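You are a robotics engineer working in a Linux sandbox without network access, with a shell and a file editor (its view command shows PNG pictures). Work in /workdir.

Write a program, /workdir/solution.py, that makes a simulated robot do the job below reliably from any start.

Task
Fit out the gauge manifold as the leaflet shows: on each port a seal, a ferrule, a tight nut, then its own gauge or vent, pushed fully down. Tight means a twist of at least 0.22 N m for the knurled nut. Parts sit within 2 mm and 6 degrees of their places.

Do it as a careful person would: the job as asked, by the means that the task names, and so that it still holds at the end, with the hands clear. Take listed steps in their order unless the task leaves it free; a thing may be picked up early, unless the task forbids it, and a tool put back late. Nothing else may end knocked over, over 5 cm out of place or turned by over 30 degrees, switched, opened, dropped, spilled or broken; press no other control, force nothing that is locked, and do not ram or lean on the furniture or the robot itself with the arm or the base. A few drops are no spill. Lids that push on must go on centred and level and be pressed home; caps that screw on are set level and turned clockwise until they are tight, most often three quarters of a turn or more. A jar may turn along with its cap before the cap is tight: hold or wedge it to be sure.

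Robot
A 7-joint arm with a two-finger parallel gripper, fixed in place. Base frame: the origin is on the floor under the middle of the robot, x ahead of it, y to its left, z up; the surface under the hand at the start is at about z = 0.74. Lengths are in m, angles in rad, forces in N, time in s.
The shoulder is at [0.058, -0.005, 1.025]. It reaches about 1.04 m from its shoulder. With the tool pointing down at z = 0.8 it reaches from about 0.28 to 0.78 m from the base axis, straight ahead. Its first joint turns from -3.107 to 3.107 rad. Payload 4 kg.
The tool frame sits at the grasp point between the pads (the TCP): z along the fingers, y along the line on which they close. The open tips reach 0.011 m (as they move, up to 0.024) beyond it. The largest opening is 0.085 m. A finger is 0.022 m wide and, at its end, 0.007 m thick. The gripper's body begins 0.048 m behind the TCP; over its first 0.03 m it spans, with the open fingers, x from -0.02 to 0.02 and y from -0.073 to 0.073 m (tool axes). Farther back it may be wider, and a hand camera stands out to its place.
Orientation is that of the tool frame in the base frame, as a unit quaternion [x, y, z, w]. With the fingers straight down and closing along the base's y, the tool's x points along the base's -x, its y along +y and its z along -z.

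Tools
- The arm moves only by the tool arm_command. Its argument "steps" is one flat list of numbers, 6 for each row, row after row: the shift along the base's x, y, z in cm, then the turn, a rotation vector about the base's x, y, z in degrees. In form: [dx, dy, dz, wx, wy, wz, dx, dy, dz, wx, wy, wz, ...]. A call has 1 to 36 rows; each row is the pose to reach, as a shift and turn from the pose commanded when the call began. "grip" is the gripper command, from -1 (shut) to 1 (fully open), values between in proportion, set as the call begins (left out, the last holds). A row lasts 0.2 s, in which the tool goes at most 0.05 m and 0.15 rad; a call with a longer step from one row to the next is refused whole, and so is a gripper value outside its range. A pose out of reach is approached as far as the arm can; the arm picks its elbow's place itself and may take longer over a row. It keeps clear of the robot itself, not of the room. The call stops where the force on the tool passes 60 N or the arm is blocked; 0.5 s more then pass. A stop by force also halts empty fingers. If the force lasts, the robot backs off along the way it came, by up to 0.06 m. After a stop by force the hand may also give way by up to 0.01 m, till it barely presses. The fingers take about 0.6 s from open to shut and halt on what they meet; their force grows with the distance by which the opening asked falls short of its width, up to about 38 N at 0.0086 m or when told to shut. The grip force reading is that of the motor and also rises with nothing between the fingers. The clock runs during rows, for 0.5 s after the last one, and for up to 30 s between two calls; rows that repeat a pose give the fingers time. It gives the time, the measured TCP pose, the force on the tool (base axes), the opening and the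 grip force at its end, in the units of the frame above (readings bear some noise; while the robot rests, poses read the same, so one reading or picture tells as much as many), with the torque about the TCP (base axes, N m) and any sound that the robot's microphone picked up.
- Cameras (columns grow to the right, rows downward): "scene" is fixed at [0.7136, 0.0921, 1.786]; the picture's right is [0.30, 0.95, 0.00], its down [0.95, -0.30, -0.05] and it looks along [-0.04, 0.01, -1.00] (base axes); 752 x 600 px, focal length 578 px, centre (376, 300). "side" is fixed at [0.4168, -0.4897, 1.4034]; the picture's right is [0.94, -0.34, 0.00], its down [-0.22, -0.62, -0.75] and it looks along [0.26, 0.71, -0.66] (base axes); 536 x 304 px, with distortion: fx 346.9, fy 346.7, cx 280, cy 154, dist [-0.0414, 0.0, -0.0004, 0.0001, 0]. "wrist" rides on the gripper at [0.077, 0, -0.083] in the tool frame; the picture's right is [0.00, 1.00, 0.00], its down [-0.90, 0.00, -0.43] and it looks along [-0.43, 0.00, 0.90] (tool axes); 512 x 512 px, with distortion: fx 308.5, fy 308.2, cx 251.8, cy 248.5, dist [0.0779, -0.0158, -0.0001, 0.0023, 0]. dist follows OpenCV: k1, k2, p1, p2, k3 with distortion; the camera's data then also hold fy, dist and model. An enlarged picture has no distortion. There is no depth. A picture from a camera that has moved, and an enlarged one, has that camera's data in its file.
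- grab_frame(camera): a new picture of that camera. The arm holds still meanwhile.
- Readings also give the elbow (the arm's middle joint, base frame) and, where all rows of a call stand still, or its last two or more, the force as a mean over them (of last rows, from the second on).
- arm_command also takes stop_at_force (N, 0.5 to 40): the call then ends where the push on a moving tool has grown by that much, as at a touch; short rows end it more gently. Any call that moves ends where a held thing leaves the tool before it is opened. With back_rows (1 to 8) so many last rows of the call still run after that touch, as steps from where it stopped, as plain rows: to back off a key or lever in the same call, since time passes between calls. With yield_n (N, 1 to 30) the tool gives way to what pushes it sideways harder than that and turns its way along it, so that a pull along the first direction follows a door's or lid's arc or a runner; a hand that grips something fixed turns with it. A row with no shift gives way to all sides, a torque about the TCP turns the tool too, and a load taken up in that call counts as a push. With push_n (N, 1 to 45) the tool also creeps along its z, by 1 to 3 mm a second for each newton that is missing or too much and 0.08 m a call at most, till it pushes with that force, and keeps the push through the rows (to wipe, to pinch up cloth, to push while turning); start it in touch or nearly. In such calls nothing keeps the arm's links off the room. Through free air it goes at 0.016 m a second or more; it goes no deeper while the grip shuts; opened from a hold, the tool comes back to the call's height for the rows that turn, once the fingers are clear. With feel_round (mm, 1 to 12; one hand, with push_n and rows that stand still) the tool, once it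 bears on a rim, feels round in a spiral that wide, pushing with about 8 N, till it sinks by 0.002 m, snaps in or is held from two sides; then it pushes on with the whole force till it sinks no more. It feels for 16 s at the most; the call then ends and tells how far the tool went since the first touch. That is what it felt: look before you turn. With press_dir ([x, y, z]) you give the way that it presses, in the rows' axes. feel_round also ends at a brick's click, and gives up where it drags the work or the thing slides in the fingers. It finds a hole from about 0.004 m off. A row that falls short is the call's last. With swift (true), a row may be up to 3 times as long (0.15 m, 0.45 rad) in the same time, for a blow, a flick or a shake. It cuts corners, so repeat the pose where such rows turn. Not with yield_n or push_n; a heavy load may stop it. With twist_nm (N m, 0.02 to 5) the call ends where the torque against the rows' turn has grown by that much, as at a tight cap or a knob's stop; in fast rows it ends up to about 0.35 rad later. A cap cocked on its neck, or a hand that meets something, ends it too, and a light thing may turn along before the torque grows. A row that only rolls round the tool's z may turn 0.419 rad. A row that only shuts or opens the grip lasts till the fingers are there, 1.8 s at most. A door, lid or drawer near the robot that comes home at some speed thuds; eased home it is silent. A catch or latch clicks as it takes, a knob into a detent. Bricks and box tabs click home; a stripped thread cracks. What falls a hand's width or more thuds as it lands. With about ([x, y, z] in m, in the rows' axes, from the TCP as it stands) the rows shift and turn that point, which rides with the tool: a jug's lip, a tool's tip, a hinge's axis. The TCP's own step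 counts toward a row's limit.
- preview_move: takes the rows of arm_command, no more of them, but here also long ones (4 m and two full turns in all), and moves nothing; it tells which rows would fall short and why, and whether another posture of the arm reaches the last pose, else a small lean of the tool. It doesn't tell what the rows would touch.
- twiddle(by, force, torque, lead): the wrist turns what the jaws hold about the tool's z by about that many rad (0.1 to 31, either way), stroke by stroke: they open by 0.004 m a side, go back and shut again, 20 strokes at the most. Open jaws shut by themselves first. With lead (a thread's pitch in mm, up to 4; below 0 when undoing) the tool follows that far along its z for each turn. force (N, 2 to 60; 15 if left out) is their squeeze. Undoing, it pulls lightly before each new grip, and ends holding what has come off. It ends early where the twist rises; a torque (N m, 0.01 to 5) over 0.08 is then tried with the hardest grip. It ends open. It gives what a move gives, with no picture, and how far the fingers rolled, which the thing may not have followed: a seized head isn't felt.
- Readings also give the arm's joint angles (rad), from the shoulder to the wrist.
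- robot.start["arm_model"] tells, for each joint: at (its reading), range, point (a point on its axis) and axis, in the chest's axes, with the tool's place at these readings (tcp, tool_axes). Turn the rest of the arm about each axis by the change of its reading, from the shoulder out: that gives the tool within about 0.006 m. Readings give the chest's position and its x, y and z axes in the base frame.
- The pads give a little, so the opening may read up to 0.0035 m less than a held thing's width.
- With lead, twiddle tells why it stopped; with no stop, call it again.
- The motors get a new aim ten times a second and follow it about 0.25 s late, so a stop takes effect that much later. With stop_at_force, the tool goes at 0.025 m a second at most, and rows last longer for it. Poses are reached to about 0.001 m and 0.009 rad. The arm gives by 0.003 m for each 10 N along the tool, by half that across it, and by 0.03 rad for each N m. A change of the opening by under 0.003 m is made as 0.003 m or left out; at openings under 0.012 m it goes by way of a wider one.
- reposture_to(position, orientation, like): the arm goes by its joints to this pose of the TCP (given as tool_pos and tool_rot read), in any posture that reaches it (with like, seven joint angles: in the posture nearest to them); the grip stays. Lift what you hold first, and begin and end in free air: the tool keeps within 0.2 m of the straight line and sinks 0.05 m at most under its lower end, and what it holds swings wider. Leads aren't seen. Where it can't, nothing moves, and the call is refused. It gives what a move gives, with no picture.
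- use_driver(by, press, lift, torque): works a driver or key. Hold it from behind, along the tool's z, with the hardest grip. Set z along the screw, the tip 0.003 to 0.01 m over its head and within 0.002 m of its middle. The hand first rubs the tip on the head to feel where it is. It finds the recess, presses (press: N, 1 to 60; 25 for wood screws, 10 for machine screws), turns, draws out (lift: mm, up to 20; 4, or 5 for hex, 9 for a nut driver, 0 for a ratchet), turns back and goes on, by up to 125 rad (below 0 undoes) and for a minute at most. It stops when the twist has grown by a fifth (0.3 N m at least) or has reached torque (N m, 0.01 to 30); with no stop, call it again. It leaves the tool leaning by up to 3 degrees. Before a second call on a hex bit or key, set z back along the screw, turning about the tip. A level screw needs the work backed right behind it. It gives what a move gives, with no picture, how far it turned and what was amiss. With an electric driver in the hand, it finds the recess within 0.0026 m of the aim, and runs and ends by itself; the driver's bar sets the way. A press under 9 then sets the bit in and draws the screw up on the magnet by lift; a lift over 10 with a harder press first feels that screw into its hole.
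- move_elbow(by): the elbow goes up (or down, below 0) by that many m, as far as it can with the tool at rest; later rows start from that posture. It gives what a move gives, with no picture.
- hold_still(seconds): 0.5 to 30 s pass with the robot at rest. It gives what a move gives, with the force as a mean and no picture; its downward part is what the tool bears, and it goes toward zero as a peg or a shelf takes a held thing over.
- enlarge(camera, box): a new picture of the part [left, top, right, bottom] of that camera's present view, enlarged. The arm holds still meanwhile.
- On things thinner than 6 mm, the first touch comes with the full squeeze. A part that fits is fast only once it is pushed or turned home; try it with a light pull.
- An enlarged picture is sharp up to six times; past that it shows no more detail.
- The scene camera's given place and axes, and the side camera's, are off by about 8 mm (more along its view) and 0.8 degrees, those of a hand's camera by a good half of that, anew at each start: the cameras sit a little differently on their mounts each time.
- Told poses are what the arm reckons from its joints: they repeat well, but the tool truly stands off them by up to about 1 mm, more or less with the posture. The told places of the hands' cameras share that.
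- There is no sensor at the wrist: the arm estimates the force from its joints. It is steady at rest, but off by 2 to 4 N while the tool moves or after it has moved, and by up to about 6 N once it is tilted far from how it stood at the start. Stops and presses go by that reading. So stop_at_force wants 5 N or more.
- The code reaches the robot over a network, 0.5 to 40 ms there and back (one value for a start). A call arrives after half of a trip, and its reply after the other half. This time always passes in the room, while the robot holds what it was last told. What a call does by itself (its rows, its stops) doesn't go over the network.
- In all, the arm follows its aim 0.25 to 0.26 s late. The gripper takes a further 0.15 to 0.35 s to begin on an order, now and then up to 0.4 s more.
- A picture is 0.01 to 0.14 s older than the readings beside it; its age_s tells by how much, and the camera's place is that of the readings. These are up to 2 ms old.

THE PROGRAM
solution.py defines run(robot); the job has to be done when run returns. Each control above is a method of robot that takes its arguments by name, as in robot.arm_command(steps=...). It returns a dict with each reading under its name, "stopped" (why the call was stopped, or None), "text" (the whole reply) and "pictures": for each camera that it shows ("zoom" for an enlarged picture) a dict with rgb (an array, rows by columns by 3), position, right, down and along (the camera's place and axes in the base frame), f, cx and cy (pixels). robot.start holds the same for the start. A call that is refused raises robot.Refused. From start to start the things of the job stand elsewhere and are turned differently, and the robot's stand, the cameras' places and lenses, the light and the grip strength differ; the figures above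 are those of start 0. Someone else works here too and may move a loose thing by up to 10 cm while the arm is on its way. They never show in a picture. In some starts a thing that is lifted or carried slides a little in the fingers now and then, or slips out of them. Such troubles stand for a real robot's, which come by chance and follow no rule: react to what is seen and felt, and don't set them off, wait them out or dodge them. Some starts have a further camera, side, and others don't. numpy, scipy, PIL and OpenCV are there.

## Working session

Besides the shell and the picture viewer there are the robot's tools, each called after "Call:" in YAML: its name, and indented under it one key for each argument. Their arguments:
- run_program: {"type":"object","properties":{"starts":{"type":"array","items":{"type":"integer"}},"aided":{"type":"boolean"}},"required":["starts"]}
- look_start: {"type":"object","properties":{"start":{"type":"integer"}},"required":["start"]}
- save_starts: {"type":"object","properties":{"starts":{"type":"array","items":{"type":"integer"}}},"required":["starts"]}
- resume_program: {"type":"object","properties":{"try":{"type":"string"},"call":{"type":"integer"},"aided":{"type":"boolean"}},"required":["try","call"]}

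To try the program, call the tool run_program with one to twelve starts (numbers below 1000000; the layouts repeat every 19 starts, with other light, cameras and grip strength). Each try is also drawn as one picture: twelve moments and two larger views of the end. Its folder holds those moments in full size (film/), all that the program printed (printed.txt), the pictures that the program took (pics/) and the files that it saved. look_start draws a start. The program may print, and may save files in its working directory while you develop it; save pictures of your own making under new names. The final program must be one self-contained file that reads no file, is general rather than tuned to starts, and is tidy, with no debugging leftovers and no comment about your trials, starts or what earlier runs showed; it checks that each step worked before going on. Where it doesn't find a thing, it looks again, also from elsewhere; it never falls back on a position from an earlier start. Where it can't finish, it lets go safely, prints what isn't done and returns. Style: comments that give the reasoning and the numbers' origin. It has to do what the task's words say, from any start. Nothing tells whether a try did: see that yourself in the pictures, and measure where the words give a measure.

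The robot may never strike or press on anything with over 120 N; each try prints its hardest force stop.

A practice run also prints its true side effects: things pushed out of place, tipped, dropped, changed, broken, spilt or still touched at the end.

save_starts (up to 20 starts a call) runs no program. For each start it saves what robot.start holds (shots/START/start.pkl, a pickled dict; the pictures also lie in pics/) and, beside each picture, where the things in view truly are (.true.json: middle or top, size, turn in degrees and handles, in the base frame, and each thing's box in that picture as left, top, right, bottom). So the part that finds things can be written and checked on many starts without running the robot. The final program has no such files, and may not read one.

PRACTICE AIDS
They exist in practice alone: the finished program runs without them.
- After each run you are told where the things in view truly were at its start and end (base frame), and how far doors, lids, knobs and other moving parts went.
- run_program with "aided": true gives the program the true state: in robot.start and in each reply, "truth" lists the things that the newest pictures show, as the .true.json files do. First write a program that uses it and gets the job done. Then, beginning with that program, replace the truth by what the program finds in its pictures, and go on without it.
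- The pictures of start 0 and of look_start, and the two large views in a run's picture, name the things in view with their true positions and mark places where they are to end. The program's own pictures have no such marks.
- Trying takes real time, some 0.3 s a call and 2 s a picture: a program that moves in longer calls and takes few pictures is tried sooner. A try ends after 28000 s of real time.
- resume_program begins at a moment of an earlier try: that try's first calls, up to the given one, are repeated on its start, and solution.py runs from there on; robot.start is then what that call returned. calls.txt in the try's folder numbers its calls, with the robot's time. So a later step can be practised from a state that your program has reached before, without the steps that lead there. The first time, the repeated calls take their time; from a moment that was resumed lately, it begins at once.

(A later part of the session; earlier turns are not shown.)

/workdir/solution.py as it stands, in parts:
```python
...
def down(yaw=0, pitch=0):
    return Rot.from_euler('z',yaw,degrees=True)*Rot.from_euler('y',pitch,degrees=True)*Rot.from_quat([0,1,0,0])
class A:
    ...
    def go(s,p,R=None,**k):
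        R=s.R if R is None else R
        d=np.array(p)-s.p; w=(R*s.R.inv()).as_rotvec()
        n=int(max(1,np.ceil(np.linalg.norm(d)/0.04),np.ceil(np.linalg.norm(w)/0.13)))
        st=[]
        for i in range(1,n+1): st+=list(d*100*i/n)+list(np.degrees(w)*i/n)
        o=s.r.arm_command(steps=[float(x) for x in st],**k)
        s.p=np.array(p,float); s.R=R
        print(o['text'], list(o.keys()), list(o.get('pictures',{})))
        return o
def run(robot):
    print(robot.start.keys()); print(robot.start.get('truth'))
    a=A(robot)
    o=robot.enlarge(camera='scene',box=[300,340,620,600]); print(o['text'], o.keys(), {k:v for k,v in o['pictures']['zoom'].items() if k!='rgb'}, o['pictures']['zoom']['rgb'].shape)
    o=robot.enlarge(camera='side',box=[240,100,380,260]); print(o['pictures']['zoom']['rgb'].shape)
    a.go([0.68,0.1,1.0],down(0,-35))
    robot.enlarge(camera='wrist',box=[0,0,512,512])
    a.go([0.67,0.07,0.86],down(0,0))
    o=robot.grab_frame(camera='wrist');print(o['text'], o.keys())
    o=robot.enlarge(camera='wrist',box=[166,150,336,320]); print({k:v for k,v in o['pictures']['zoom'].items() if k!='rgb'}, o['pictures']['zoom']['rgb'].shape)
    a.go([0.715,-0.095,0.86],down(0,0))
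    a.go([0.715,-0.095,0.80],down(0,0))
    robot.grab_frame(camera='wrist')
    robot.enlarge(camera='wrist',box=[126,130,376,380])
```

View /workdir/runs/002_start0/film.png

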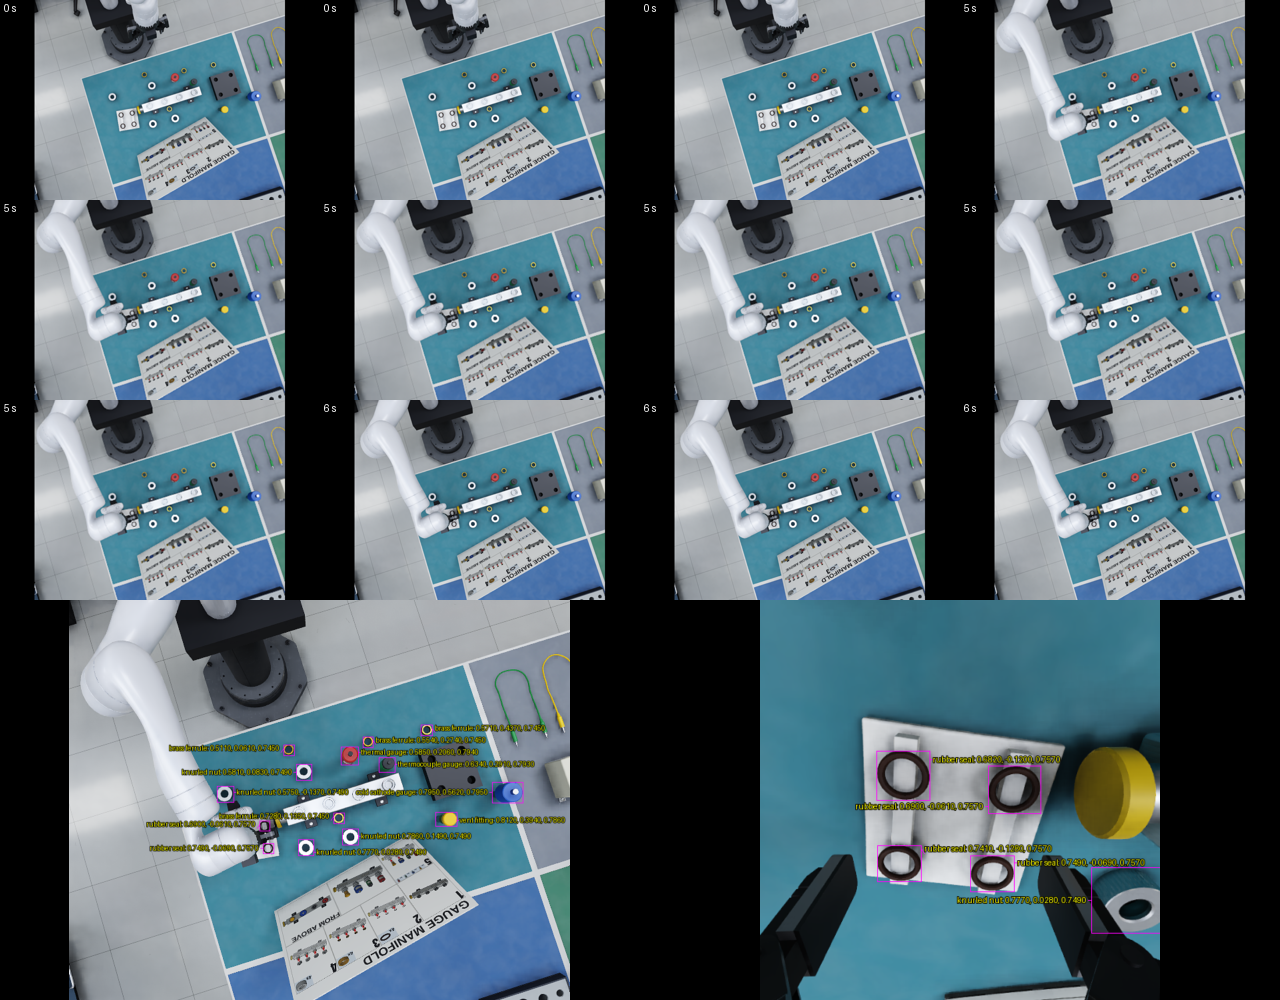

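```bash
cd /workdir; cat > dev/cat.py <<'E'
import sys, cv2, numpy as np
# usage: cat.py out cols size files...
out,cols,size=sys.argv[1],int(sys.argv[2]),int(sys.argv[3]); ims=[]
for f in sys.argv[4:]:
    im=cv2.imread(f); s=size/max(im.shape[:2]); im=cv2.resize(im,None,fx=s,fy=s,interpolation=cv2.INTER_AREA if s<1 else cv2.INTER_CUBIC)
    c=np.zeros((size,size,3),np.uint8); c[:im.shape[0],:im.shape[1]]=im[:size,:size]
    cv2.putText(c,f.split('/')[-1][:-4],(3,14),0,0.45,(0,0,255),1); ims.append(c)
while len(ims)%cols: ims.append(np.zeros_like(ims[0]))
cv2.imwrite(out,np.vstack([np.hstack(ims[i:i+cols]) for i in range(0,len(ims),cols)]))
E
P=runs/002_start0/pics; python3 dev/cat.py v/a.png 3 512 $P/001_zoom.png $P/002_zoom.png $P/004_zoom.png $P/006_wrist.png $P/007_zoom.png $P/012_zoom.png
```

```text
(no output)
```

View /workdir/v/a.png

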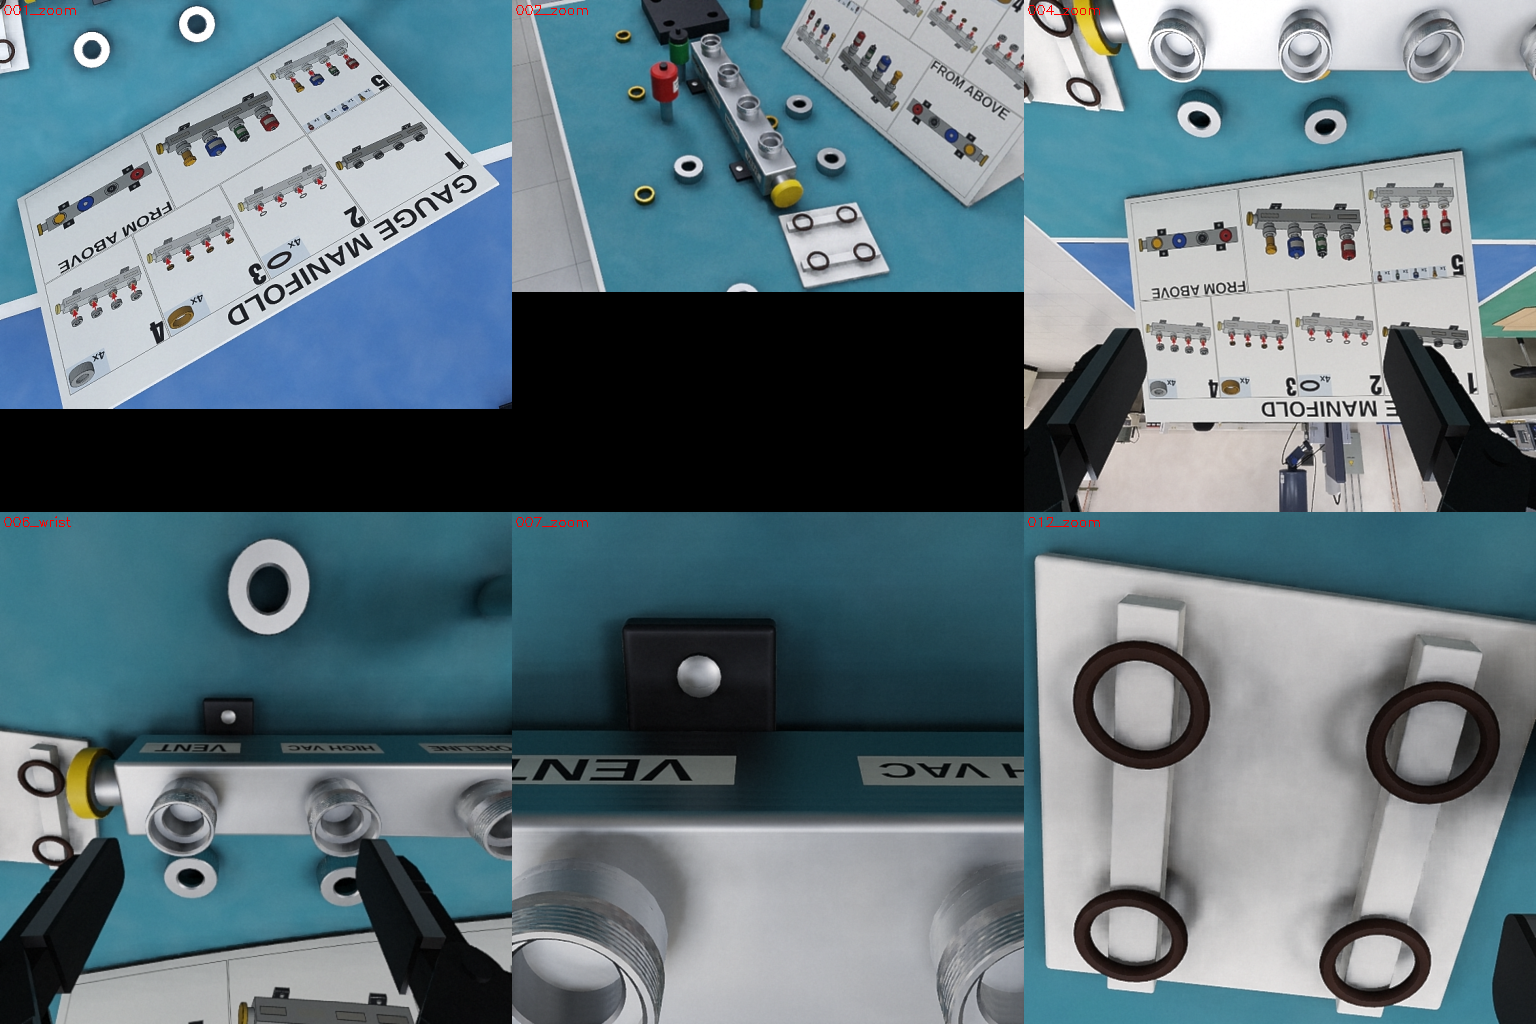

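```bash
cd /workdir; python3 - <<'E'
s=open('solution.py').read()
s=s[:s.index('def run')].replace("print(o['text'], list(o.keys()), list(o.get('pictures',{})))","s.o=o; print(o['tool_pos'],o['tool_rot'],o['joint angles'],o['stopped'])")
open('dev/base0.py','w').write(s+'''
def zoom(robot,a,P,half,cam='wrist'):
    R=Rot.from_quat(a.o['tool_rot']).as_matrix(); c=np.array(a.o['tool_pos'])+R@[0.077,0,-0.083]
    q=np.array(P)-c; z=q@R@[-0.43,0,0.9]; u=251.8+308.5*(q@R@[0,1,0])/z; v=248.5+308.5*(q@R@[-0.9,0,-0.43])/z; h=308.5*half/z
    return robot.enlarge(camera='wrist',box=[int(max(0,u-h)),int(max(0,v-h)),int(min(512,u+h)),int(min(512,v+h))])
def lookat(a,P,d,yaw,pitch):
    R=down(yaw,pitch); M=R.as_matrix()
    c=np.array(P)-M@np.array([-0.43,0,0.9])*d
    return a.go(c-M@[0.077,0,-0.083],R)
''')
open('solution.py','w').write(open('dev/base0.py').read()+'''
def run(robot):
    a=A(robot)
    a.go([0.68,0.1,1.0],down(0,-35))
    robot.enlarge(camera='wrist',box=[215,165,355,285])
    robot.enlarge(camera='wrist',box=[335,165,465,295])
    robot.enlarge(camera='wrist',box=[100,185,230,305])
    robot.enlarge(camera='wrist',box=[100,290,260,420])
    P=[0.68,0.04,0.80]
    lookat(a,P,0.18,0,25); zoom(robot,a,P,0.04)
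    lookat(a,P,0.18,0,0); zoom(robot,a,P,0.04)
    lookat(a,P,0.18,0,-35); zoom(robot,a,P,0.04)
    a.go([0.55,0.0,0.95],down(0,0))
    P=[0.511,0.061,0.745]
    lookat(a,P,0.15,0,-20); zoom(robot,a,P,0.025)
    P=[0.581, 0.083, 0.749]
    lookat(a,P,0.16,0,-20); zoom(robot,a,P,0.03)
    a.go([0.45,0.1,0.95],down(0,0))
    P=[0.585, 0.206, 0.794]
    lookat(a,P,0.25,0,-55); zoom(robot,a,P,0.07)
    P=[0.634, 0.291, 0.793]
    lookat(a,P,0.25,0,-55); zoom(robot,a,P,0.07)
    a.go([0.55,0.4,0.95],down(0,-30))
    P=[0.812, 0.394, 0.786]
    lookat(a,P,0.25,0,-45); zoom(robot,a,P,0.07)
    P=[0.795, 0.562, 0.795]
    lookat(a,P,0.25,0,-50); zoom(robot,a,P,0.07)
''')
E
```

```text
(no output)
```

Call:
run_program:
  starts: [0]

```text
start 0: the program ran to its end; ended at 28 s after 26 calls; force stops 0; side effects: none; picture: runs/003_start0/film.png
truly, at the start (base frame, m): rubber seal middle [0.741, -0.128, 0.757], turned -98.0 degrees; brass ferrule middle [0.728, 0.135, 0.745], turned 113.0 degrees; thermal gauge middle [0.585, 0.206, 0.794], turned 79.0 degrees; rubber seal middle [0.749, -0.069, 0.757], turned -98.0 degrees; brass ferrule middle [0.511, 0.061, 0.745], turned -15.0 degrees; thermocouple gauge middle [0.634, 0.291, 0.793], turned 178.0 degrees; rubber seal middle [0.682, -0.12, 0.757], turned -98.0 degrees; brass ferrule middle [0.571, 0.437, 0.745], turned 134.0 degrees; cold cathode gauge middle [0.795, 0.562, 0.795], turned -150.0 degrees; rubber seal middle [0.69, -0.061, 0.757], turned -98.0 degrees; brass ferrule middle [0.554, 0.274, 0.745], turned 85.0 degrees; vent fitting middle [0.812, 0.394, 0.786], turned 4.0 degrees; knurled nut middle [0.581, 0.083, 0.749], turned 25.0 degrees; knurled nut middle [0.777,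 0.028, 0.749], turned -146.0 degrees; knurled nut middle [0.786, 0.149, 0.749], turned -101.0 degrees; knurled nut middle [0.575, -0.137, 0.749], turned -13.0 degrees
truly, at the end (base frame, m): rubber seal middle [0.741, -0.128, 0.757], turned -98.0 degrees; brass ferrule middle [0.728, 0.135, 0.745], turned 113.0 degrees; thermal gauge middle [0.585, 0.206, 0.794], turned 79.0 degrees; rubber seal middle [0.749, -0.069, 0.757], turned -98.0 degrees; brass ferrule middle [0.511, 0.061, 0.745], turned -15.0 degrees; thermocouple gauge middle [0.634, 0.291, 0.793], turned 178.0 degrees; rubber seal middle [0.682, -0.12, 0.757], turned -98.0 degrees; brass ferrule middle [0.571, 0.437, 0.745], turned 134.0 degrees; cold cathode gauge middle [0.795, 0.562, 0.795], turned -150.0 degrees; rubber seal middle [0.69, -0.061, 0.757], turned -98.0 degrees; brass ferrule middle [0.554, 0.274, 0.745], turned 85.0 degrees; vent fitting middle [0.812, 0.394, 0.786], turned 4.0 degrees; knurled nut middle [0.581, 0.083, 0.749], turned 25.0 degrees; knurled nut middle [0.777, 0.028, 0.749], turned -146.0 degrees; knurled nut middle [0.786, 0.149, 0.749], turned -101.0 degrees; knurled nut middle [0.575, -0.137, 0.749], turned -13.0 degrees
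[0.6803, 0.1, 0.9997] [0.002, 0.953, 0.0, 0.302] [-0.227, 0.536, -0.688, 1.621, 0.897, 0.649, 2.234] None
[0.705, 0.0536, 0.899] [0.0, 0.994, -0.001, -0.106] [0.047, 1.3, -0.679, 0.115, 0.637, 1.962, 3.016] None
[0.6717, 0.0532, 0.9065] [0.001, 0.993, 0.001, 0.114] [-0.309, 0.82, -0.787, 1.346, 0.717, 1.016, 2.562] None
[0.6268, 0.053, 0.8926] [0.002, 0.914, 0.0, 0.407] [-0.377, 0.681, -0.749, 2.173, 2.332, 0.675, 0.873] None
[0.5427, 0.0134, 0.9776] [-0.002, 0.993, 0.001, 0.116] [-0.677, 0.539, -1.07, 1.705, 0.637, 1.005, 2.564] None
[0.4978, 0.0742, 0.8254] [0.001, 0.959, 0.001, 0.282] [-0.201, 0.616, -0.627, 2.375, 2.185, 0.586, 0.78] None
[0.5608, 0.0968, 0.8367] [0.001, 0.96, 0.001, 0.281] [-0.084, 0.614, -0.497, 2.159, 1.923, 0.443, 1.054] None
[0.4422, 0.1131, 0.9776] [0.002, 0.993, 0.001, 0.114] [-0.567, 0.346, -1.164, 1.937, 0.55, 0.929, 2.29] None
[0.4432, 0.2194, 0.8777] [0.001, 0.83, 0.003, 0.558] [0.532, 1.161, -0.892, 2.519, 2.016, 2.028, 0.096] None
[0.4926, 0.3046, 0.877] [0.0, 0.829, 0.002, 0.559] [0.618, 1.016, -0.716, 2.206, 2.065, 1.682, 0.328] None
[0.5426, 0.4134, 0.9773] [0.001, 0.931, 0.001, 0.364] [0.485, 0.759, -0.878, 1.543, 1.431, 1.208, 1.314] None
[0.6826, 0.4072, 0.8919] [0.0, 0.875, 0.001, 0.485] [0.506, 1.007, -0.623, 1.478, 1.923, 1.072, 1.031] None
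[0.6594, 0.575, 0.8905] [0.002, 0.854, -0.003, 0.52] [0.845, 1.257, -0.616, 0.894, 1.841, 1.213, 1.267] None
```

```bash
cd /workdir; P=runs/003_start0/pics; python3 dev/cat.py v/a.png 4 400 $P/*zoom.png
```

```text
(no output)
```

View /workdir/v/a.png

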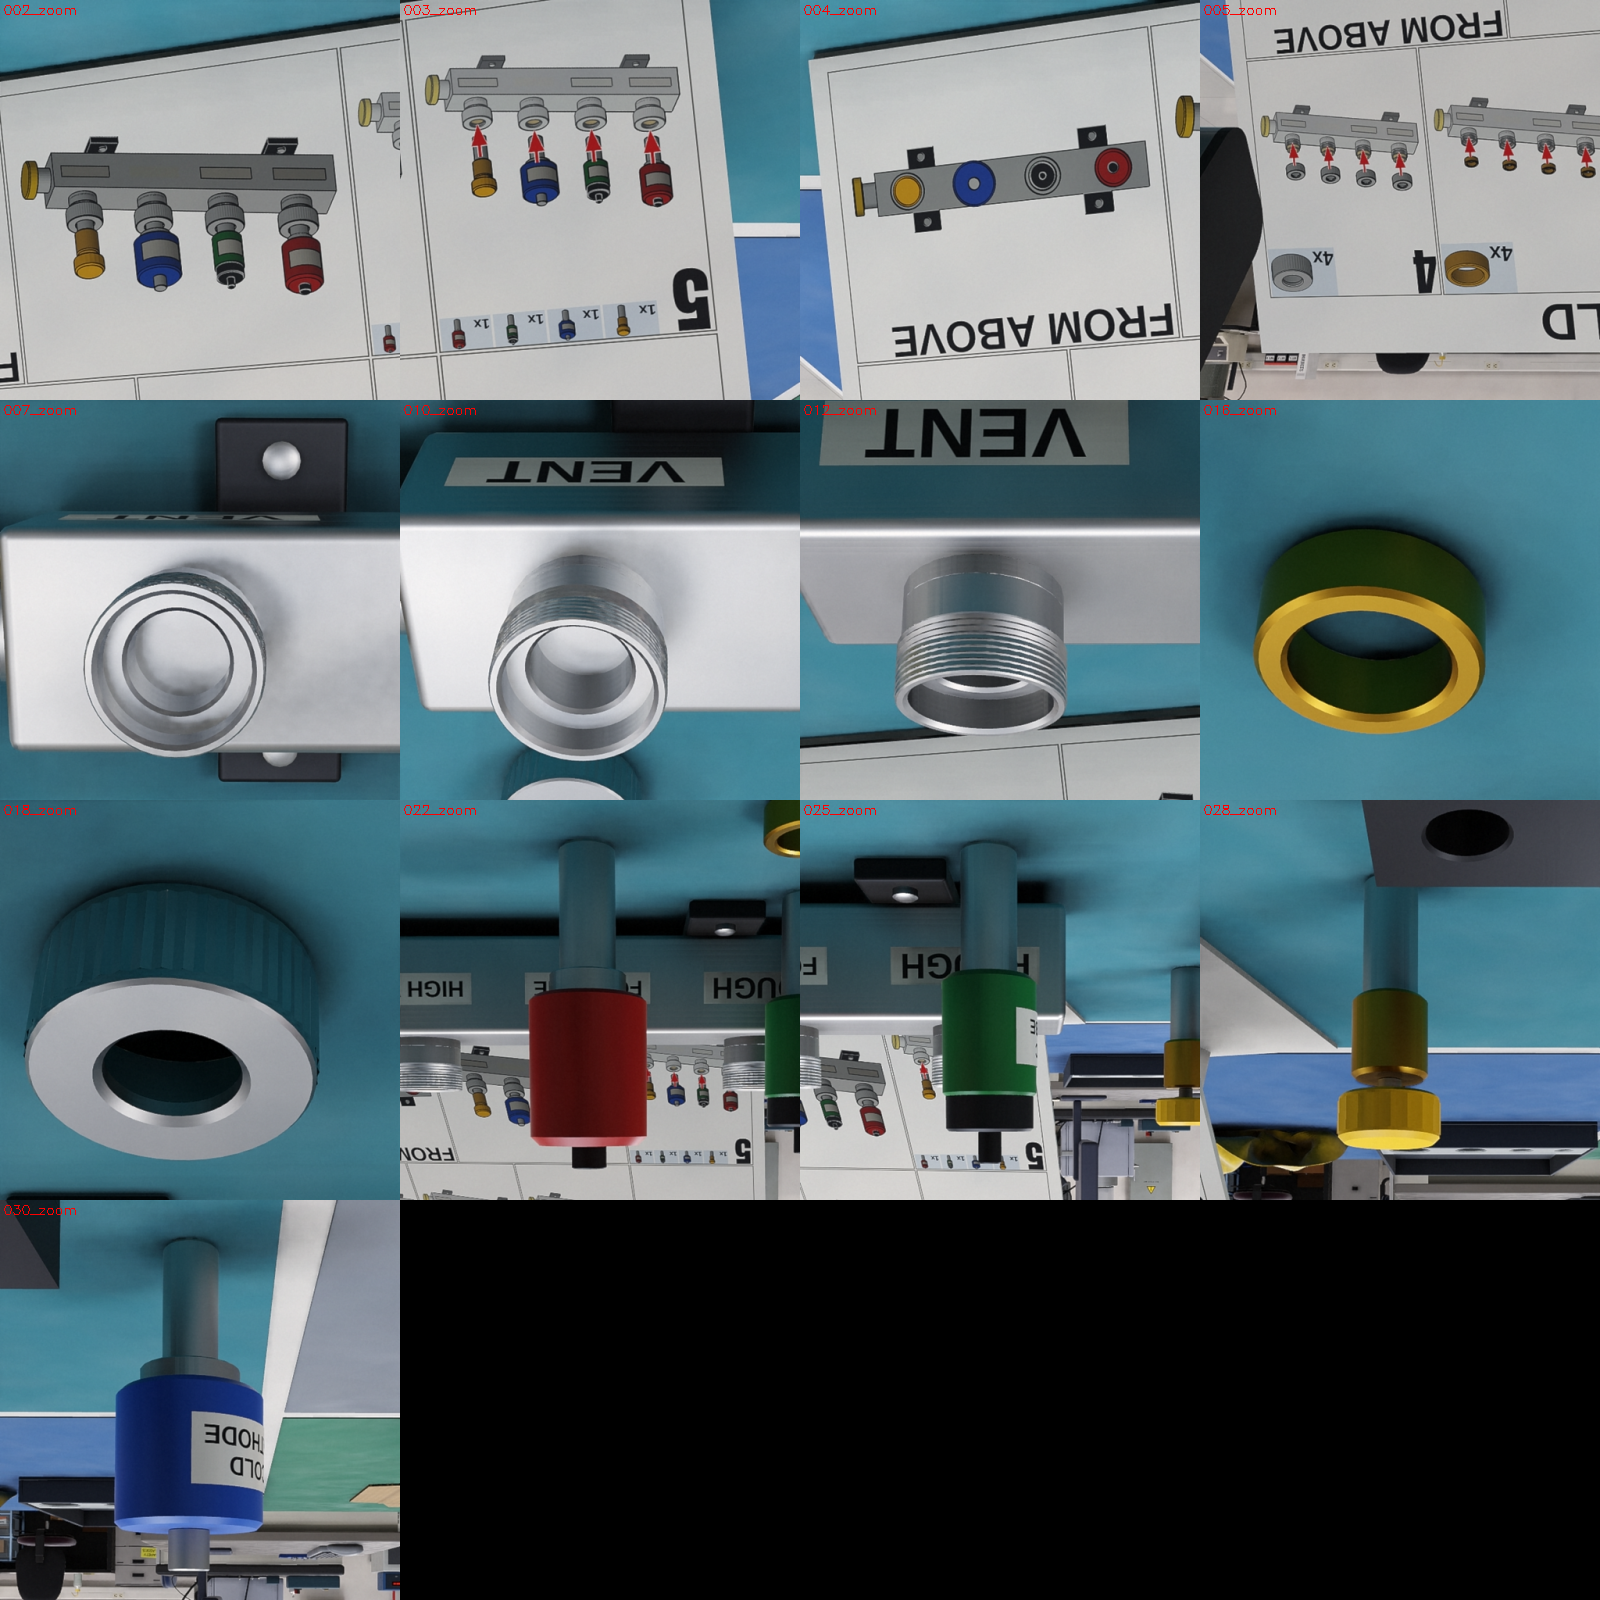

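```bash
cd /workdir; cat > dev/base1.py <<'E'
import numpy as np, cv2, pickle
from scipy.spatial.transform import Rotation as Rot
np.set_printoptions(precision=4,suppress=True,linewidth=200)
CAM_AT=np.array([0.077,0,-0.083]); CAM_AX=np.array([[0,1,0],[-0.9031,0,-0.4295],[-0.4295,0,0.9031]])
def down(yaw=0, tilt=0):
    # yaw: heading of the camera's side (deg); tilt>0: fingers point towards the camera's side
    return Rot.from_euler('z',yaw,degrees=True)*Rot.from_euler('y',-tilt,degrees=True)*Rot.from_quat([1,0,0,0])
class A:
    def __init__(s,robot):
        s.r=robot; s.o=robot.start; s.log=[]; s.take(robot.start)
    def take(s,o):
        s.o=o; s.p=np.array(o['tool_pos']); s.R=Rot.from_quat(o['tool_rot'])
        return o
    def say(s,tag=''):
        o=s.o; print(tag,o['tool_pos'],'F',o['ft_force'],'M',o['moment'],'w',o['width'],o['gripper_force'],'q',o['joint angles'],o['stopped'] or '')
    def go(s,p,R=None,step=0.04,hold=1,quiet=False,**k):
        R=s.R if R is None else R
        d=np.array(p)-s.p; w=(R*s.R.inv()).as_rotvec()
        n=int(max(1,np.ceil(np.linalg.norm(d)/step),np.ceil(np.linalg.norm(w)/0.13)))
        st=[]
        for i in list(range(1,n+1))+[n]*hold: st+=list(d*100*i/n)+list(np.degrees(w)*i/n)
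        o=s.take(s.r.arm_command(steps=[float(x) for x in st],**k))
        if not quiet: s.say('go %s'%np.array(p))
        return o
    def grip(s,w):
        o=s.take(s.r.arm_command(steps=[0]*6,grip=float(np.clip(w/0.085*2-1,-1,1)))); s.say('grip %.4f'%w); return o
    def zoom(s,P,half,tag=''):
        R=s.R.as_matrix(); c=s.p+R@CAM_AT
        q=CAM_AX@(R.T@(np.array(P)-c)); z=q[2]; u=251.8+308.5*q[0]/z; v=248.5+308.5*q[1]/z; h=min(256,308.5*half/z)
        u=np.clip(u,h,512-h); v=np.clip(v,h,512-h)
        return s.snap('wrist',[int(u-h),int(v-h),int(u+h),int(v+h)],tag,P)
    def snap(s,cam,box=None,tag='',P=None):
        o=s.r.enlarge(camera=cam,box=box) if box else s.r.grab_frame(camera=cam)
        p=dict(o['pictures']['zoom' if box else cam]); p.update(tag=tag,P=P,tool_pos=s.o['tool_pos'],tool_rot=s.o['tool_rot'],q=s.o['joint angles'],truth=o.get('truth'),width=s.o['width'],cam=cam)
        s.log.append(p); return p
    def lookat(s,P,d,yaw,tilt):
        R=down(yaw,tilt); M=R.as_matrix()
        c=np.array(P)-M@CAM_AX[2]*d
        return s.go(c-M@CAM_AT,R)
    def save(s): pickle.dump(s.log,open('log.pkl','wb'))
E
cat > dev/e1.py <<'E'
def run(robot):
    a=A(robot)
    print(robot.preview_move(steps=[30,30,0,0,0,0])['text'])
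    print(robot.preview_move(steps=[0,0,0,0,0,90,0,0,0,0,0,170]))
    a.go([0.55,0.1,1.0],down(100,0)); a.go([0.6,0.1,1.0],down(0,0))
    print(a.o['text'])
    P=[0.68,0.04,0.815]
    for yaw in (0,60,120,60,0,-60,-120):
        a.go([0.68,0.04,0.90],down(yaw,0)); a.zoom(P,0.035,'port')
    a.go([0.68,0.04,0.90],down(-60,0))
    a.go([0.68,0.04,0.90],down(0,0))
    for z in (0.87,0.845):
        a.go([0.68,0.04,z],down(0,0)); a.zoom(P,0.035,'port')
    a.snap('wrist',None,'raw'); a.snap('wrist',[0,0,512,512],'full')
    for d in ([0.0005,0,0],[0.0005,0,0],[-0.0005,0,0],[0,0.0003,0],[0,0.0003,0],[0,-0.0003,0],[0,0,0.0005],[0,0,-0.0005]):
        a.go(a.p+d,down(0,0))
    a.go([0.66,0.04,0.88],down(0,0))
    a.lookat(P,0.15,0,25); a.zoom(P,0.035,'port')
    a.lookat(P,0.15,0,45); a.zoom(P,0.035,'port')
    a.go([0.55,0.0,0.95],down(0,0))
    for w in (0.085,0.06,0.041,0.028,0.0):
        a.grip(w); a.snap('wrist',[0,0,512,512],'fingers')
    a.go([0.5,-0.1,0.95],down(0,90))
    for w in (0.085,0.04,0.0):
        a.grip(w); a.snap('scene',[130,120,330,280],'hand')
    a.grip(0.085)
    a.go([0.5,-0.1,0.95],Rot.from_euler('x',90,degrees=True)*down(0,90))
    a.snap('scene',[130,120,330,280],'hand')
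    a.save()
E
cat dev/base1.py dev/e1.py > solution.py
```

```text
(no output)
```

Call:
run_program:
  starts: [0]
  aided: true

```text
start 0: the program ran to its end; ended at 59 s after 60 calls; force stops 0; side effects: none; picture: runs/004_start0/film.png
truly, at the start (base frame, m): rubber seal middle [0.741, -0.128, 0.757], turned -98.0 degrees; brass ferrule middle [0.728, 0.135, 0.745], turned 113.0 degrees; thermal gauge middle [0.585, 0.206, 0.794], turned 79.0 degrees; rubber seal middle [0.749, -0.069, 0.757], turned -98.0 degrees; brass ferrule middle [0.511, 0.061, 0.745], turned -15.0 degrees; thermocouple gauge middle [0.634, 0.291, 0.793], turned 178.0 degrees; rubber seal middle [0.682, -0.12, 0.757], turned -98.0 degrees; brass ferrule middle [0.571, 0.437, 0.745], turned 134.0 degrees; cold cathode gauge middle [0.795, 0.562, 0.795], turned -150.0 degrees; rubber seal middle [0.69, -0.061, 0.757], turned -98.0 degrees; brass ferrule middle [0.554, 0.274, 0.745], turned 85.0 degrees; vent fitting middle [0.812, 0.394, 0.786], turned 4.0 degrees; knurled nut middle [0.581, 0.083, 0.749], turned 25.0 degrees; knurled nut middle [0.777, 0.028, 0.749], turned -146.0 degrees; knurled nut middle [0.786, 0.149, 0.749], turned -101.0 degrees; knurled nut middle [0.575, -0.137, 0.749], turned -13.0 degrees
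truly, at the end (base frame, m): rubber seal middle [0.741, -0.128, 0.757], turned -98.0 degrees; brass ferrule middle [0.728, 0.135, 0.745], turned 113.0 degrees; thermal gauge middle [0.585, 0.206, 0.794], turned 79.0 degrees; rubber seal middle [0.749, -0.069, 0.757], turned -98.0 degrees; brass ferrule middle [0.511, 0.061, 0.745], turned -15.0 degrees; thermocouple gauge middle [0.634, 0.291, 0.793], turned 178.0 degrees; rubber seal middle [0.682, -0.12, 0.757], turned -98.0 degrees; brass ferrule middle [0.571, 0.437, 0.745], turned 134.0 degrees; cold cathode gauge middle [0.795, 0.562, 0.795], turned -150.0 degrees; rubber seal middle [0.69, -0.061, 0.757], turned -98.0 degrees; brass ferrule middle [0.554, 0.274, 0.745], turned 85.0 degrees; vent fitting middle [0.812, 0.394, 0.786], turned 4.0 degrees; knurled nut middle [0.581, 0.083, 0.749], turned 25.0 degrees; knurled nut middle [0.777, 0.028, 0.749], turned -146.0 degrees; knurled nut middle [0.786, 0.149, 0.749], turned -101.0 degrees; knurled nut middle [0.575, -0.137, 0.749], turned -13.0 degrees
2] w 0.0851 0.0 q [0.014, 0.918, -0.108, 1.072, 0.094, 1.148, -0.117] 
go [0.6811 0.0403 0.8449] [0.6811, 0.0403, 0.8455] F [0.4, -0.1, -2.6] M [0.09, 0.34, -0.01] w 0.0851 0.1 q [0.019, 0.927, -0.105, 1.052, 0.096, 1.171, -0.12] 
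go [0.66 0.04 0.88] [0.66, 0.04, 0.8795] F [-0.3, 0.2, -0.7] M [0.11, 0.25, -0.09] w 0.0851 0.1 q [0.009, 0.838, -0.113, 1.124, 0.087, 1.187, -0.117] 
go [0.6464 0.04   0.8572] [0.6468, 0.0401, 0.858] F [0.3, -0.8, 0.7] M [0.29, 0.18, -0.01] w 0.0851 0.0 q [0.044, 0.618, -0.059, 1.775, 0.215, 0.319, -0.276] 
go [0.634  0.04   0.8432] [0.6333, 0.0398, 0.8429] F [0.4, -1.9, 0.5] M [0.36, 0.14, 0.19] w 0.0851 0.1 q [0.328, 0.665, 0.302, 2.173, 0.152, -0.466, -0.326] 
go [0.55 0.   0.95] [0.5495, 0.0003, 0.9502] F [-1.2, 0.9, -1.4] M [-0.03, -0.05, -0.09] w 0.0851 0.1 q [-0.112, 0.518, -0.171, 1.494, 0.094, 1.138, -0.079] 
grip 0.0850 [0.5499, 0.0004, 0.9497] F [-1.2, 1.1, -1.6] M [-0.05, -0.05, -0.09] w 0.0851 0.0 q [-0.11, 0.518, -0.171, 1.492, 0.094, 1.138, -0.079] 
grip 0.0600 [0.5498, 0.0004, 0.9497] F [-1.1, 1.4, -1.8] M [-0.09, -0.03, -0.08] w 0.06 0.1 q [-0.11, 0.518, -0.171, 1.494, 0.094, 1.138, -0.079] 
grip 0.0410 [0.5498, 0.0005, 0.9497] F [-1.1, 1.1, -1.5] M [-0.04, -0.03, -0.09] w 0.0413 0.2 q [-0.11, 0.518, -0.171, 1.492, 0.094, 1.138, -0.079] 
grip 0.0280 [0.5498, 0.0004, 0.9497] F [-1.1, 1.1, -1.7] M [-0.05, -0.04, -0.08] w 0.028 0.1 q [-0.11, 0.518, -0.171, 1.494, 0.094, 1.138, -0.079] 
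grip 0.0000 [0.5499, 0.0005, 0.9497] F [-1.2, 1.1, -1.7] M [-0.06, -0.05, -0.09] w 0.0 28.4 q [-0.11, 0.518, -0.171, 1.492, 0.094, 1.138, -0.079] 
go [ 0.5  -0.1   0.95] [0.52, -0.0616, 0.9506] F [-1.1, -1.5, -2.8] M [0.22, -0.46, 0.33] w 0.0 28.9 q [-0.932, 0.417, -0.81, 2.525, -0.066, -0.623, 0.391] 
grip 0.0850 [0.52, -0.0615, 0.9505] F [-0.9, -1.5, -3.0] M [0.22, -0.47, 0.32] w 0.0851 0.1 q [-0.93, 0.417, -0.81, 2.525, -0.065, -0.623, 0.389] 
grip 0.0400 [0.52, -0.0615, 0.9505] F [-1.1, -1.6, -2.8] M [0.22, -0.46, 0.34] w 0.0397 0.0 q [-0.93, 0.417, -0.81, 2.525, -0.065, -0.623, 0.389] 
grip 0.0000 [0.52, -0.0615, 0.9505] F [-1.0, -1.3, -2.7] M [0.2, -0.45, 0.3] w 0.0 30.6 q [-0.93, 0.417, -0.81, 2.525, -0.065, -0.623, 0.389] 
grip 0.0850 [0.52, -0.0615, 0.9505] F [-1.1, -1.6, -2.8] M [0.22, -0.47, 0.33] w 0.0848 0.1 q [-0.93, 0.417, -0.81, 2.525, -0.065, -0.623, 0.389] 
go [ 0.5  -0.1   0.95] [0.5194, -0.0624, 0.9505] F [-1.0, -1.0, -0.4] M [0.26, -0.19, 0.07] w 0.0848 0.0 q [-1.098, 0.539, -1.052, 2.529, -0.257, -0.67, 0.618]
```

```bash
cd /workdir; ls runs/004_start0; head -40 runs/004_start0/printed.txt | cut -c1-600; python3 dev/cat.py v/a.png 5 320 $(ls runs/004_start0/pics/*zoom.png)
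```

```text
calls.txt
film
film.png
log.pkl
pics
printed.txt
solution.py
would fall short: row 1 (row 1: joint 6 at its end (1 is at the shoulder); short by 0.167 m and 0.0 rad; no clear posture reaches the last pose from here)
{'stopped': None, 'text': 'would fall short: row 1, 2 (row 1: joint 6, 7 at its end (1 is at the shoulder); short by 0.001 m and 0.227 rad; another posture of the arm reaches the last pose)', 'would fall short': 'row 1, 2 (row 1: joint 6, 7 at its end (1 is at the shoulder); short by 0.001 m and 0.227 rad; another posture of the arm reaches the last pose)', 'truth': [{'name': 'rubber seal', 'centre': [0.741, -0.128, 0.757], 'size': [0.028, 0.028, 0.004], 'yaw': -98.0, 'tilt': 0, 'foot_top_z': [0.755, 0.759]}, {'name': 'brass ferrule', 'centre': [0.728, 0.135, 0.745], 'size': [0.028, 0.028, 0.0
go [0.55 0.1  1.  ] [0.5498, 0.1001, 0.9994] F [-0.6, 0.9, -0.7] M [-0.04, 0.16, -0.03] w 0.0851 0.1 q [-0.124, 0.552, -0.553, 1.349, 0.291, 1.321, 1.309] 
go [0.6 0.1 1. ] [0.6003, 0.1004, 1.0007] F [-0.9, -0.7, -0.6] M [0.2, -0.06, -0.02] w 0.0851 0.1 q [0.119, 0.613, -0.117, 1.152, 0.066, 1.377, -0.23] 
time_s: 6.5
tool_pos: [0.6003, 0.1004, 1.0007]
tool_rot: [1.0, -0.002, 0.001, -0.002]
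ft_force: [-0.9, -0.7, -0.6]
moment: [0.2, -0.06, -0.02]
width: 0.0851
gripper_force: 0.1
joint angles: [0.119, 0.613, -0.117, 1.152, 0.066, 1.377, -0.23]
elbow: [0.3, 0.0231, 1.369]
joints allow a turn about the tool's z of: [3.142, -3.665]
chest position: [0.0001, -0.0001, 1.0248]
chest axes: [[1.0, 0.0, 0.0], [0.0, 1.0, 0.0], [0.0, 0.0, 1.0]]
go [0.68 0.04 0.9 ] [0.6793, 0.0394, 0.8998] F [0.3, -0.3, -0.8] M [0.05, 0.07, -0.11] w 0.0851 0.1 q [0.021, 0.864, -0.096, 0.998, 0.077, 1.279, -0.099] 
go [0.68 0.04 0.9 ] [0.6807, 0.0395, 0.9002] F [0.3, 1.1, -0.9] M [0.02, 0.21, 0.08] w 0.0851 0.0 q [-0.07, 0.888, -0.319, 0.986, 0.255, 1.297, 0.836] 
go [0.68 0.04 0.9 ] [0.6799, 0.0409, 0.8998] F [0.2, 1.0, -1.5] M [-0.08, 0.13, 0.03] w 0.0851 0.1 q [-0.162, 0.927, -0.567, 0.991, 0.463, 1.328, 1.778] 
go [0.68 0.04 0.9 ] [0.6799, 0.04, 0.9007] F [-0.5, 1.4, -2.4] M [0.02, 0.17, -0.07] w 0.0851 0.0 q [-0.077, 0.894, -0.337, 0.979, 0.267, 1.311, 0.836] 
go [0.68 0.04 0.9 ] [0.6801, 0.04, 0.8993] F [0.1, 1.2, -0.5] M [-0.08, 0.12, 0.03] w 0.0851 0.0 q [0.019, 0.866, -0.099, 0.998, 0.077, 1.278, -0.106] 
go [0.68 0.04 0.9 ] [0.6799, 0.0405, 0.9003] F [-0.6, -0.8, -2.1] M [0.26, -0.01, -0.04] w 0.0851 0.2 q [0.124, 0.866, 0.141, 0.991, -0.112, 1.295, -1.049] 
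go [0.68 0.04 0.9 ] [0.6798, 0.0394, 0.8997] F [-0.6, 0.5, 0.7] M [0.07, 0.04, 0.07] w 0.0851 0.1 q [0.22, 0.874, 0.375, 1.009, -0.297, 1.306, -1.984] 
go [0.68 0.04 0.9 ] [0.6805, 0.0405, 0.9002] F [-1.1, 1.1, -3.3] M [-0.03, -0.05, -0.04] w 0.0851 0.0 q [0.127, 0.862, 0.148, 0.998, -0.113, 1.286, -1.042] 
go [0.68 0.04 0.9 ] [0.6802, 0.0396, 0.9002] F [-2.7, 0.0, -3.3] M [0.16, -0.26, -0.01] w 0.0851 0.2 q [0.014, 0.871, -0.113, 0.984, 0.091, 1.293, -0.113] 
go [0.68 0.04 0.87] [0.6789, 0.0397, 0.8695] F [0.5, -0.2, -1.7] M [0.15, 0.18, -0.13] w 0.0851 0.2 q [0.01, 0.89, -0.113, 1.047, 0.091, 1.204, -0.115] 
go [0.68  0.04  0.845] [0.6803, 0.0402, 0.845] F [0.2, 0.9, -1.5] M [0.04, 0.17, 0.06] w 0.0851 0.1 q [0.017, 0.922, -0.105, 1.066, 0.096, 1.157, -0.122] 
go [0.6808 0.0402 0.845 ] [0.6809, 0.041, 0.8448] F [-0.2, 0.7, -0.9] M [0.12, 0.11, 0.01] w 0.0851 0.1 q [0.014, 0.925, -0.11, 1.059, 0.093, 1.162, -0.117] 
go [0.6814 0.041  0.8448] [0.6812, 0.0402, 0.8453] F [0.2, 1.7, -0.8] M [-0.15, 0.2, -0.01] w 0.0851 0.0 q [0.012, 0.925, -0.11, 1.058, 0.093, 1.164, -0.115] 
go [0.6807 0.0402 0.8453] [0.6811, 0.0403, 0.8453] F [0.0, 1.2, -0.8] M [-0.06, 0.14, -0.04] w 0.0851 0.1 q [0.021, 0.92, -0.103, 1.066, 0.099, 1.155, -0.122] 
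go [0.6811 0.0406 0.8453] [0.6812, 0.0403, 0.8454] F [-1.3, -0.6, 1.0] M [0.16, -0.02, -0.18] w 0.0851 0.0 q [0.012, 0.925, -0.11, 1.058, 0.091, 1.164, -0.115] 
go [0.6812 0.0406 0.8454] [0.6812, 0.0403, 0.8453] F [-0.9, 0.1, 0.8] M [0.1, -0.01, -0.13] w 0.0851 0.1 q [0.019, 0.927, -0.105, 1.052, 0.096, 1.171, -0.12] 
go [0.6812 0.04   0.8453] [0.6812, 0.0403, 0.8453] F [1.5, 1.0, -0.8] M [-0.07, 0.38, -0.06] w 0.0851 0.1 q [0.012, 0.925, -0.11, 1.058, 0.091, 1.164, -0.115] 
go [0.6812 0.0403 0.8458] [0.6811, 0.0403, 0.8454] F [1.6, 0.8, -1.2] M [-0.06, 0.43, -0.02] w 0.0851 0.0 q [0.014, 0.918, -0.108, 1.072, 0.094, 1.148, -0.117] 
go [0.6811 0.0403 0.8449] [0.6811, 0.0403, 0.8455] F [0.4, -0.1, -2.6] M [0.09, 0.34, -0.01] w 0.0851 0.1 q [0.019, 0.927, -0.105, 1.052, 0.096, 1.171, -0.12] 
go [0.66 0.04 0.88] [0.66, 0.04, 0.8795] F [-0.3, 0.2, -0.7] M [0.11, 0.25, -0.09] w 0.0851 0.1 q [0.009, 0.838, -0.113, 1.124, 0.087, 1.187, -0.117] 
go [0.6464 0.04   0.8572] [0.6468, 0.0401, 0.858] F [0.3, -0.8, 0.7] M [0.29, 0.18, -0.01] w 0.0851 0.0 q [0.044, 0.618, -0.059, 1.775, 0.215, 0.319, -0.276] 
go [0.634  0.04   0.8432] [0.6333, 0.0398, 0.8429] F [0.4, -1.9, 0.5] M [0.36, 0.14, 0.19] w 0.0851 0.1 q [0.328, 0.665, 0.302, 2.173, 0.152, -0.466, -0.326] 
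go [0.55 0.   0.95] [0.5495, 0.0003, 0.9502] F [-1.2, 0.9, -1.4] M [-0.03, -0.05, -0.09] w 0.0851 0.1 q [-0.112, 0.518, -0.171, 1.494, 0.094, 1.138, -0.079] 
grip 0.0850 [0.5499, 0.0004, 0.9497] F [-1.2, 1.1, -1.6] M [-0.05, -0.05, -0.09] w 0.0851 0.0 q [-0.11, 0.518, -0.171, 1.492, 0.094, 1.138, -0.079] 
```

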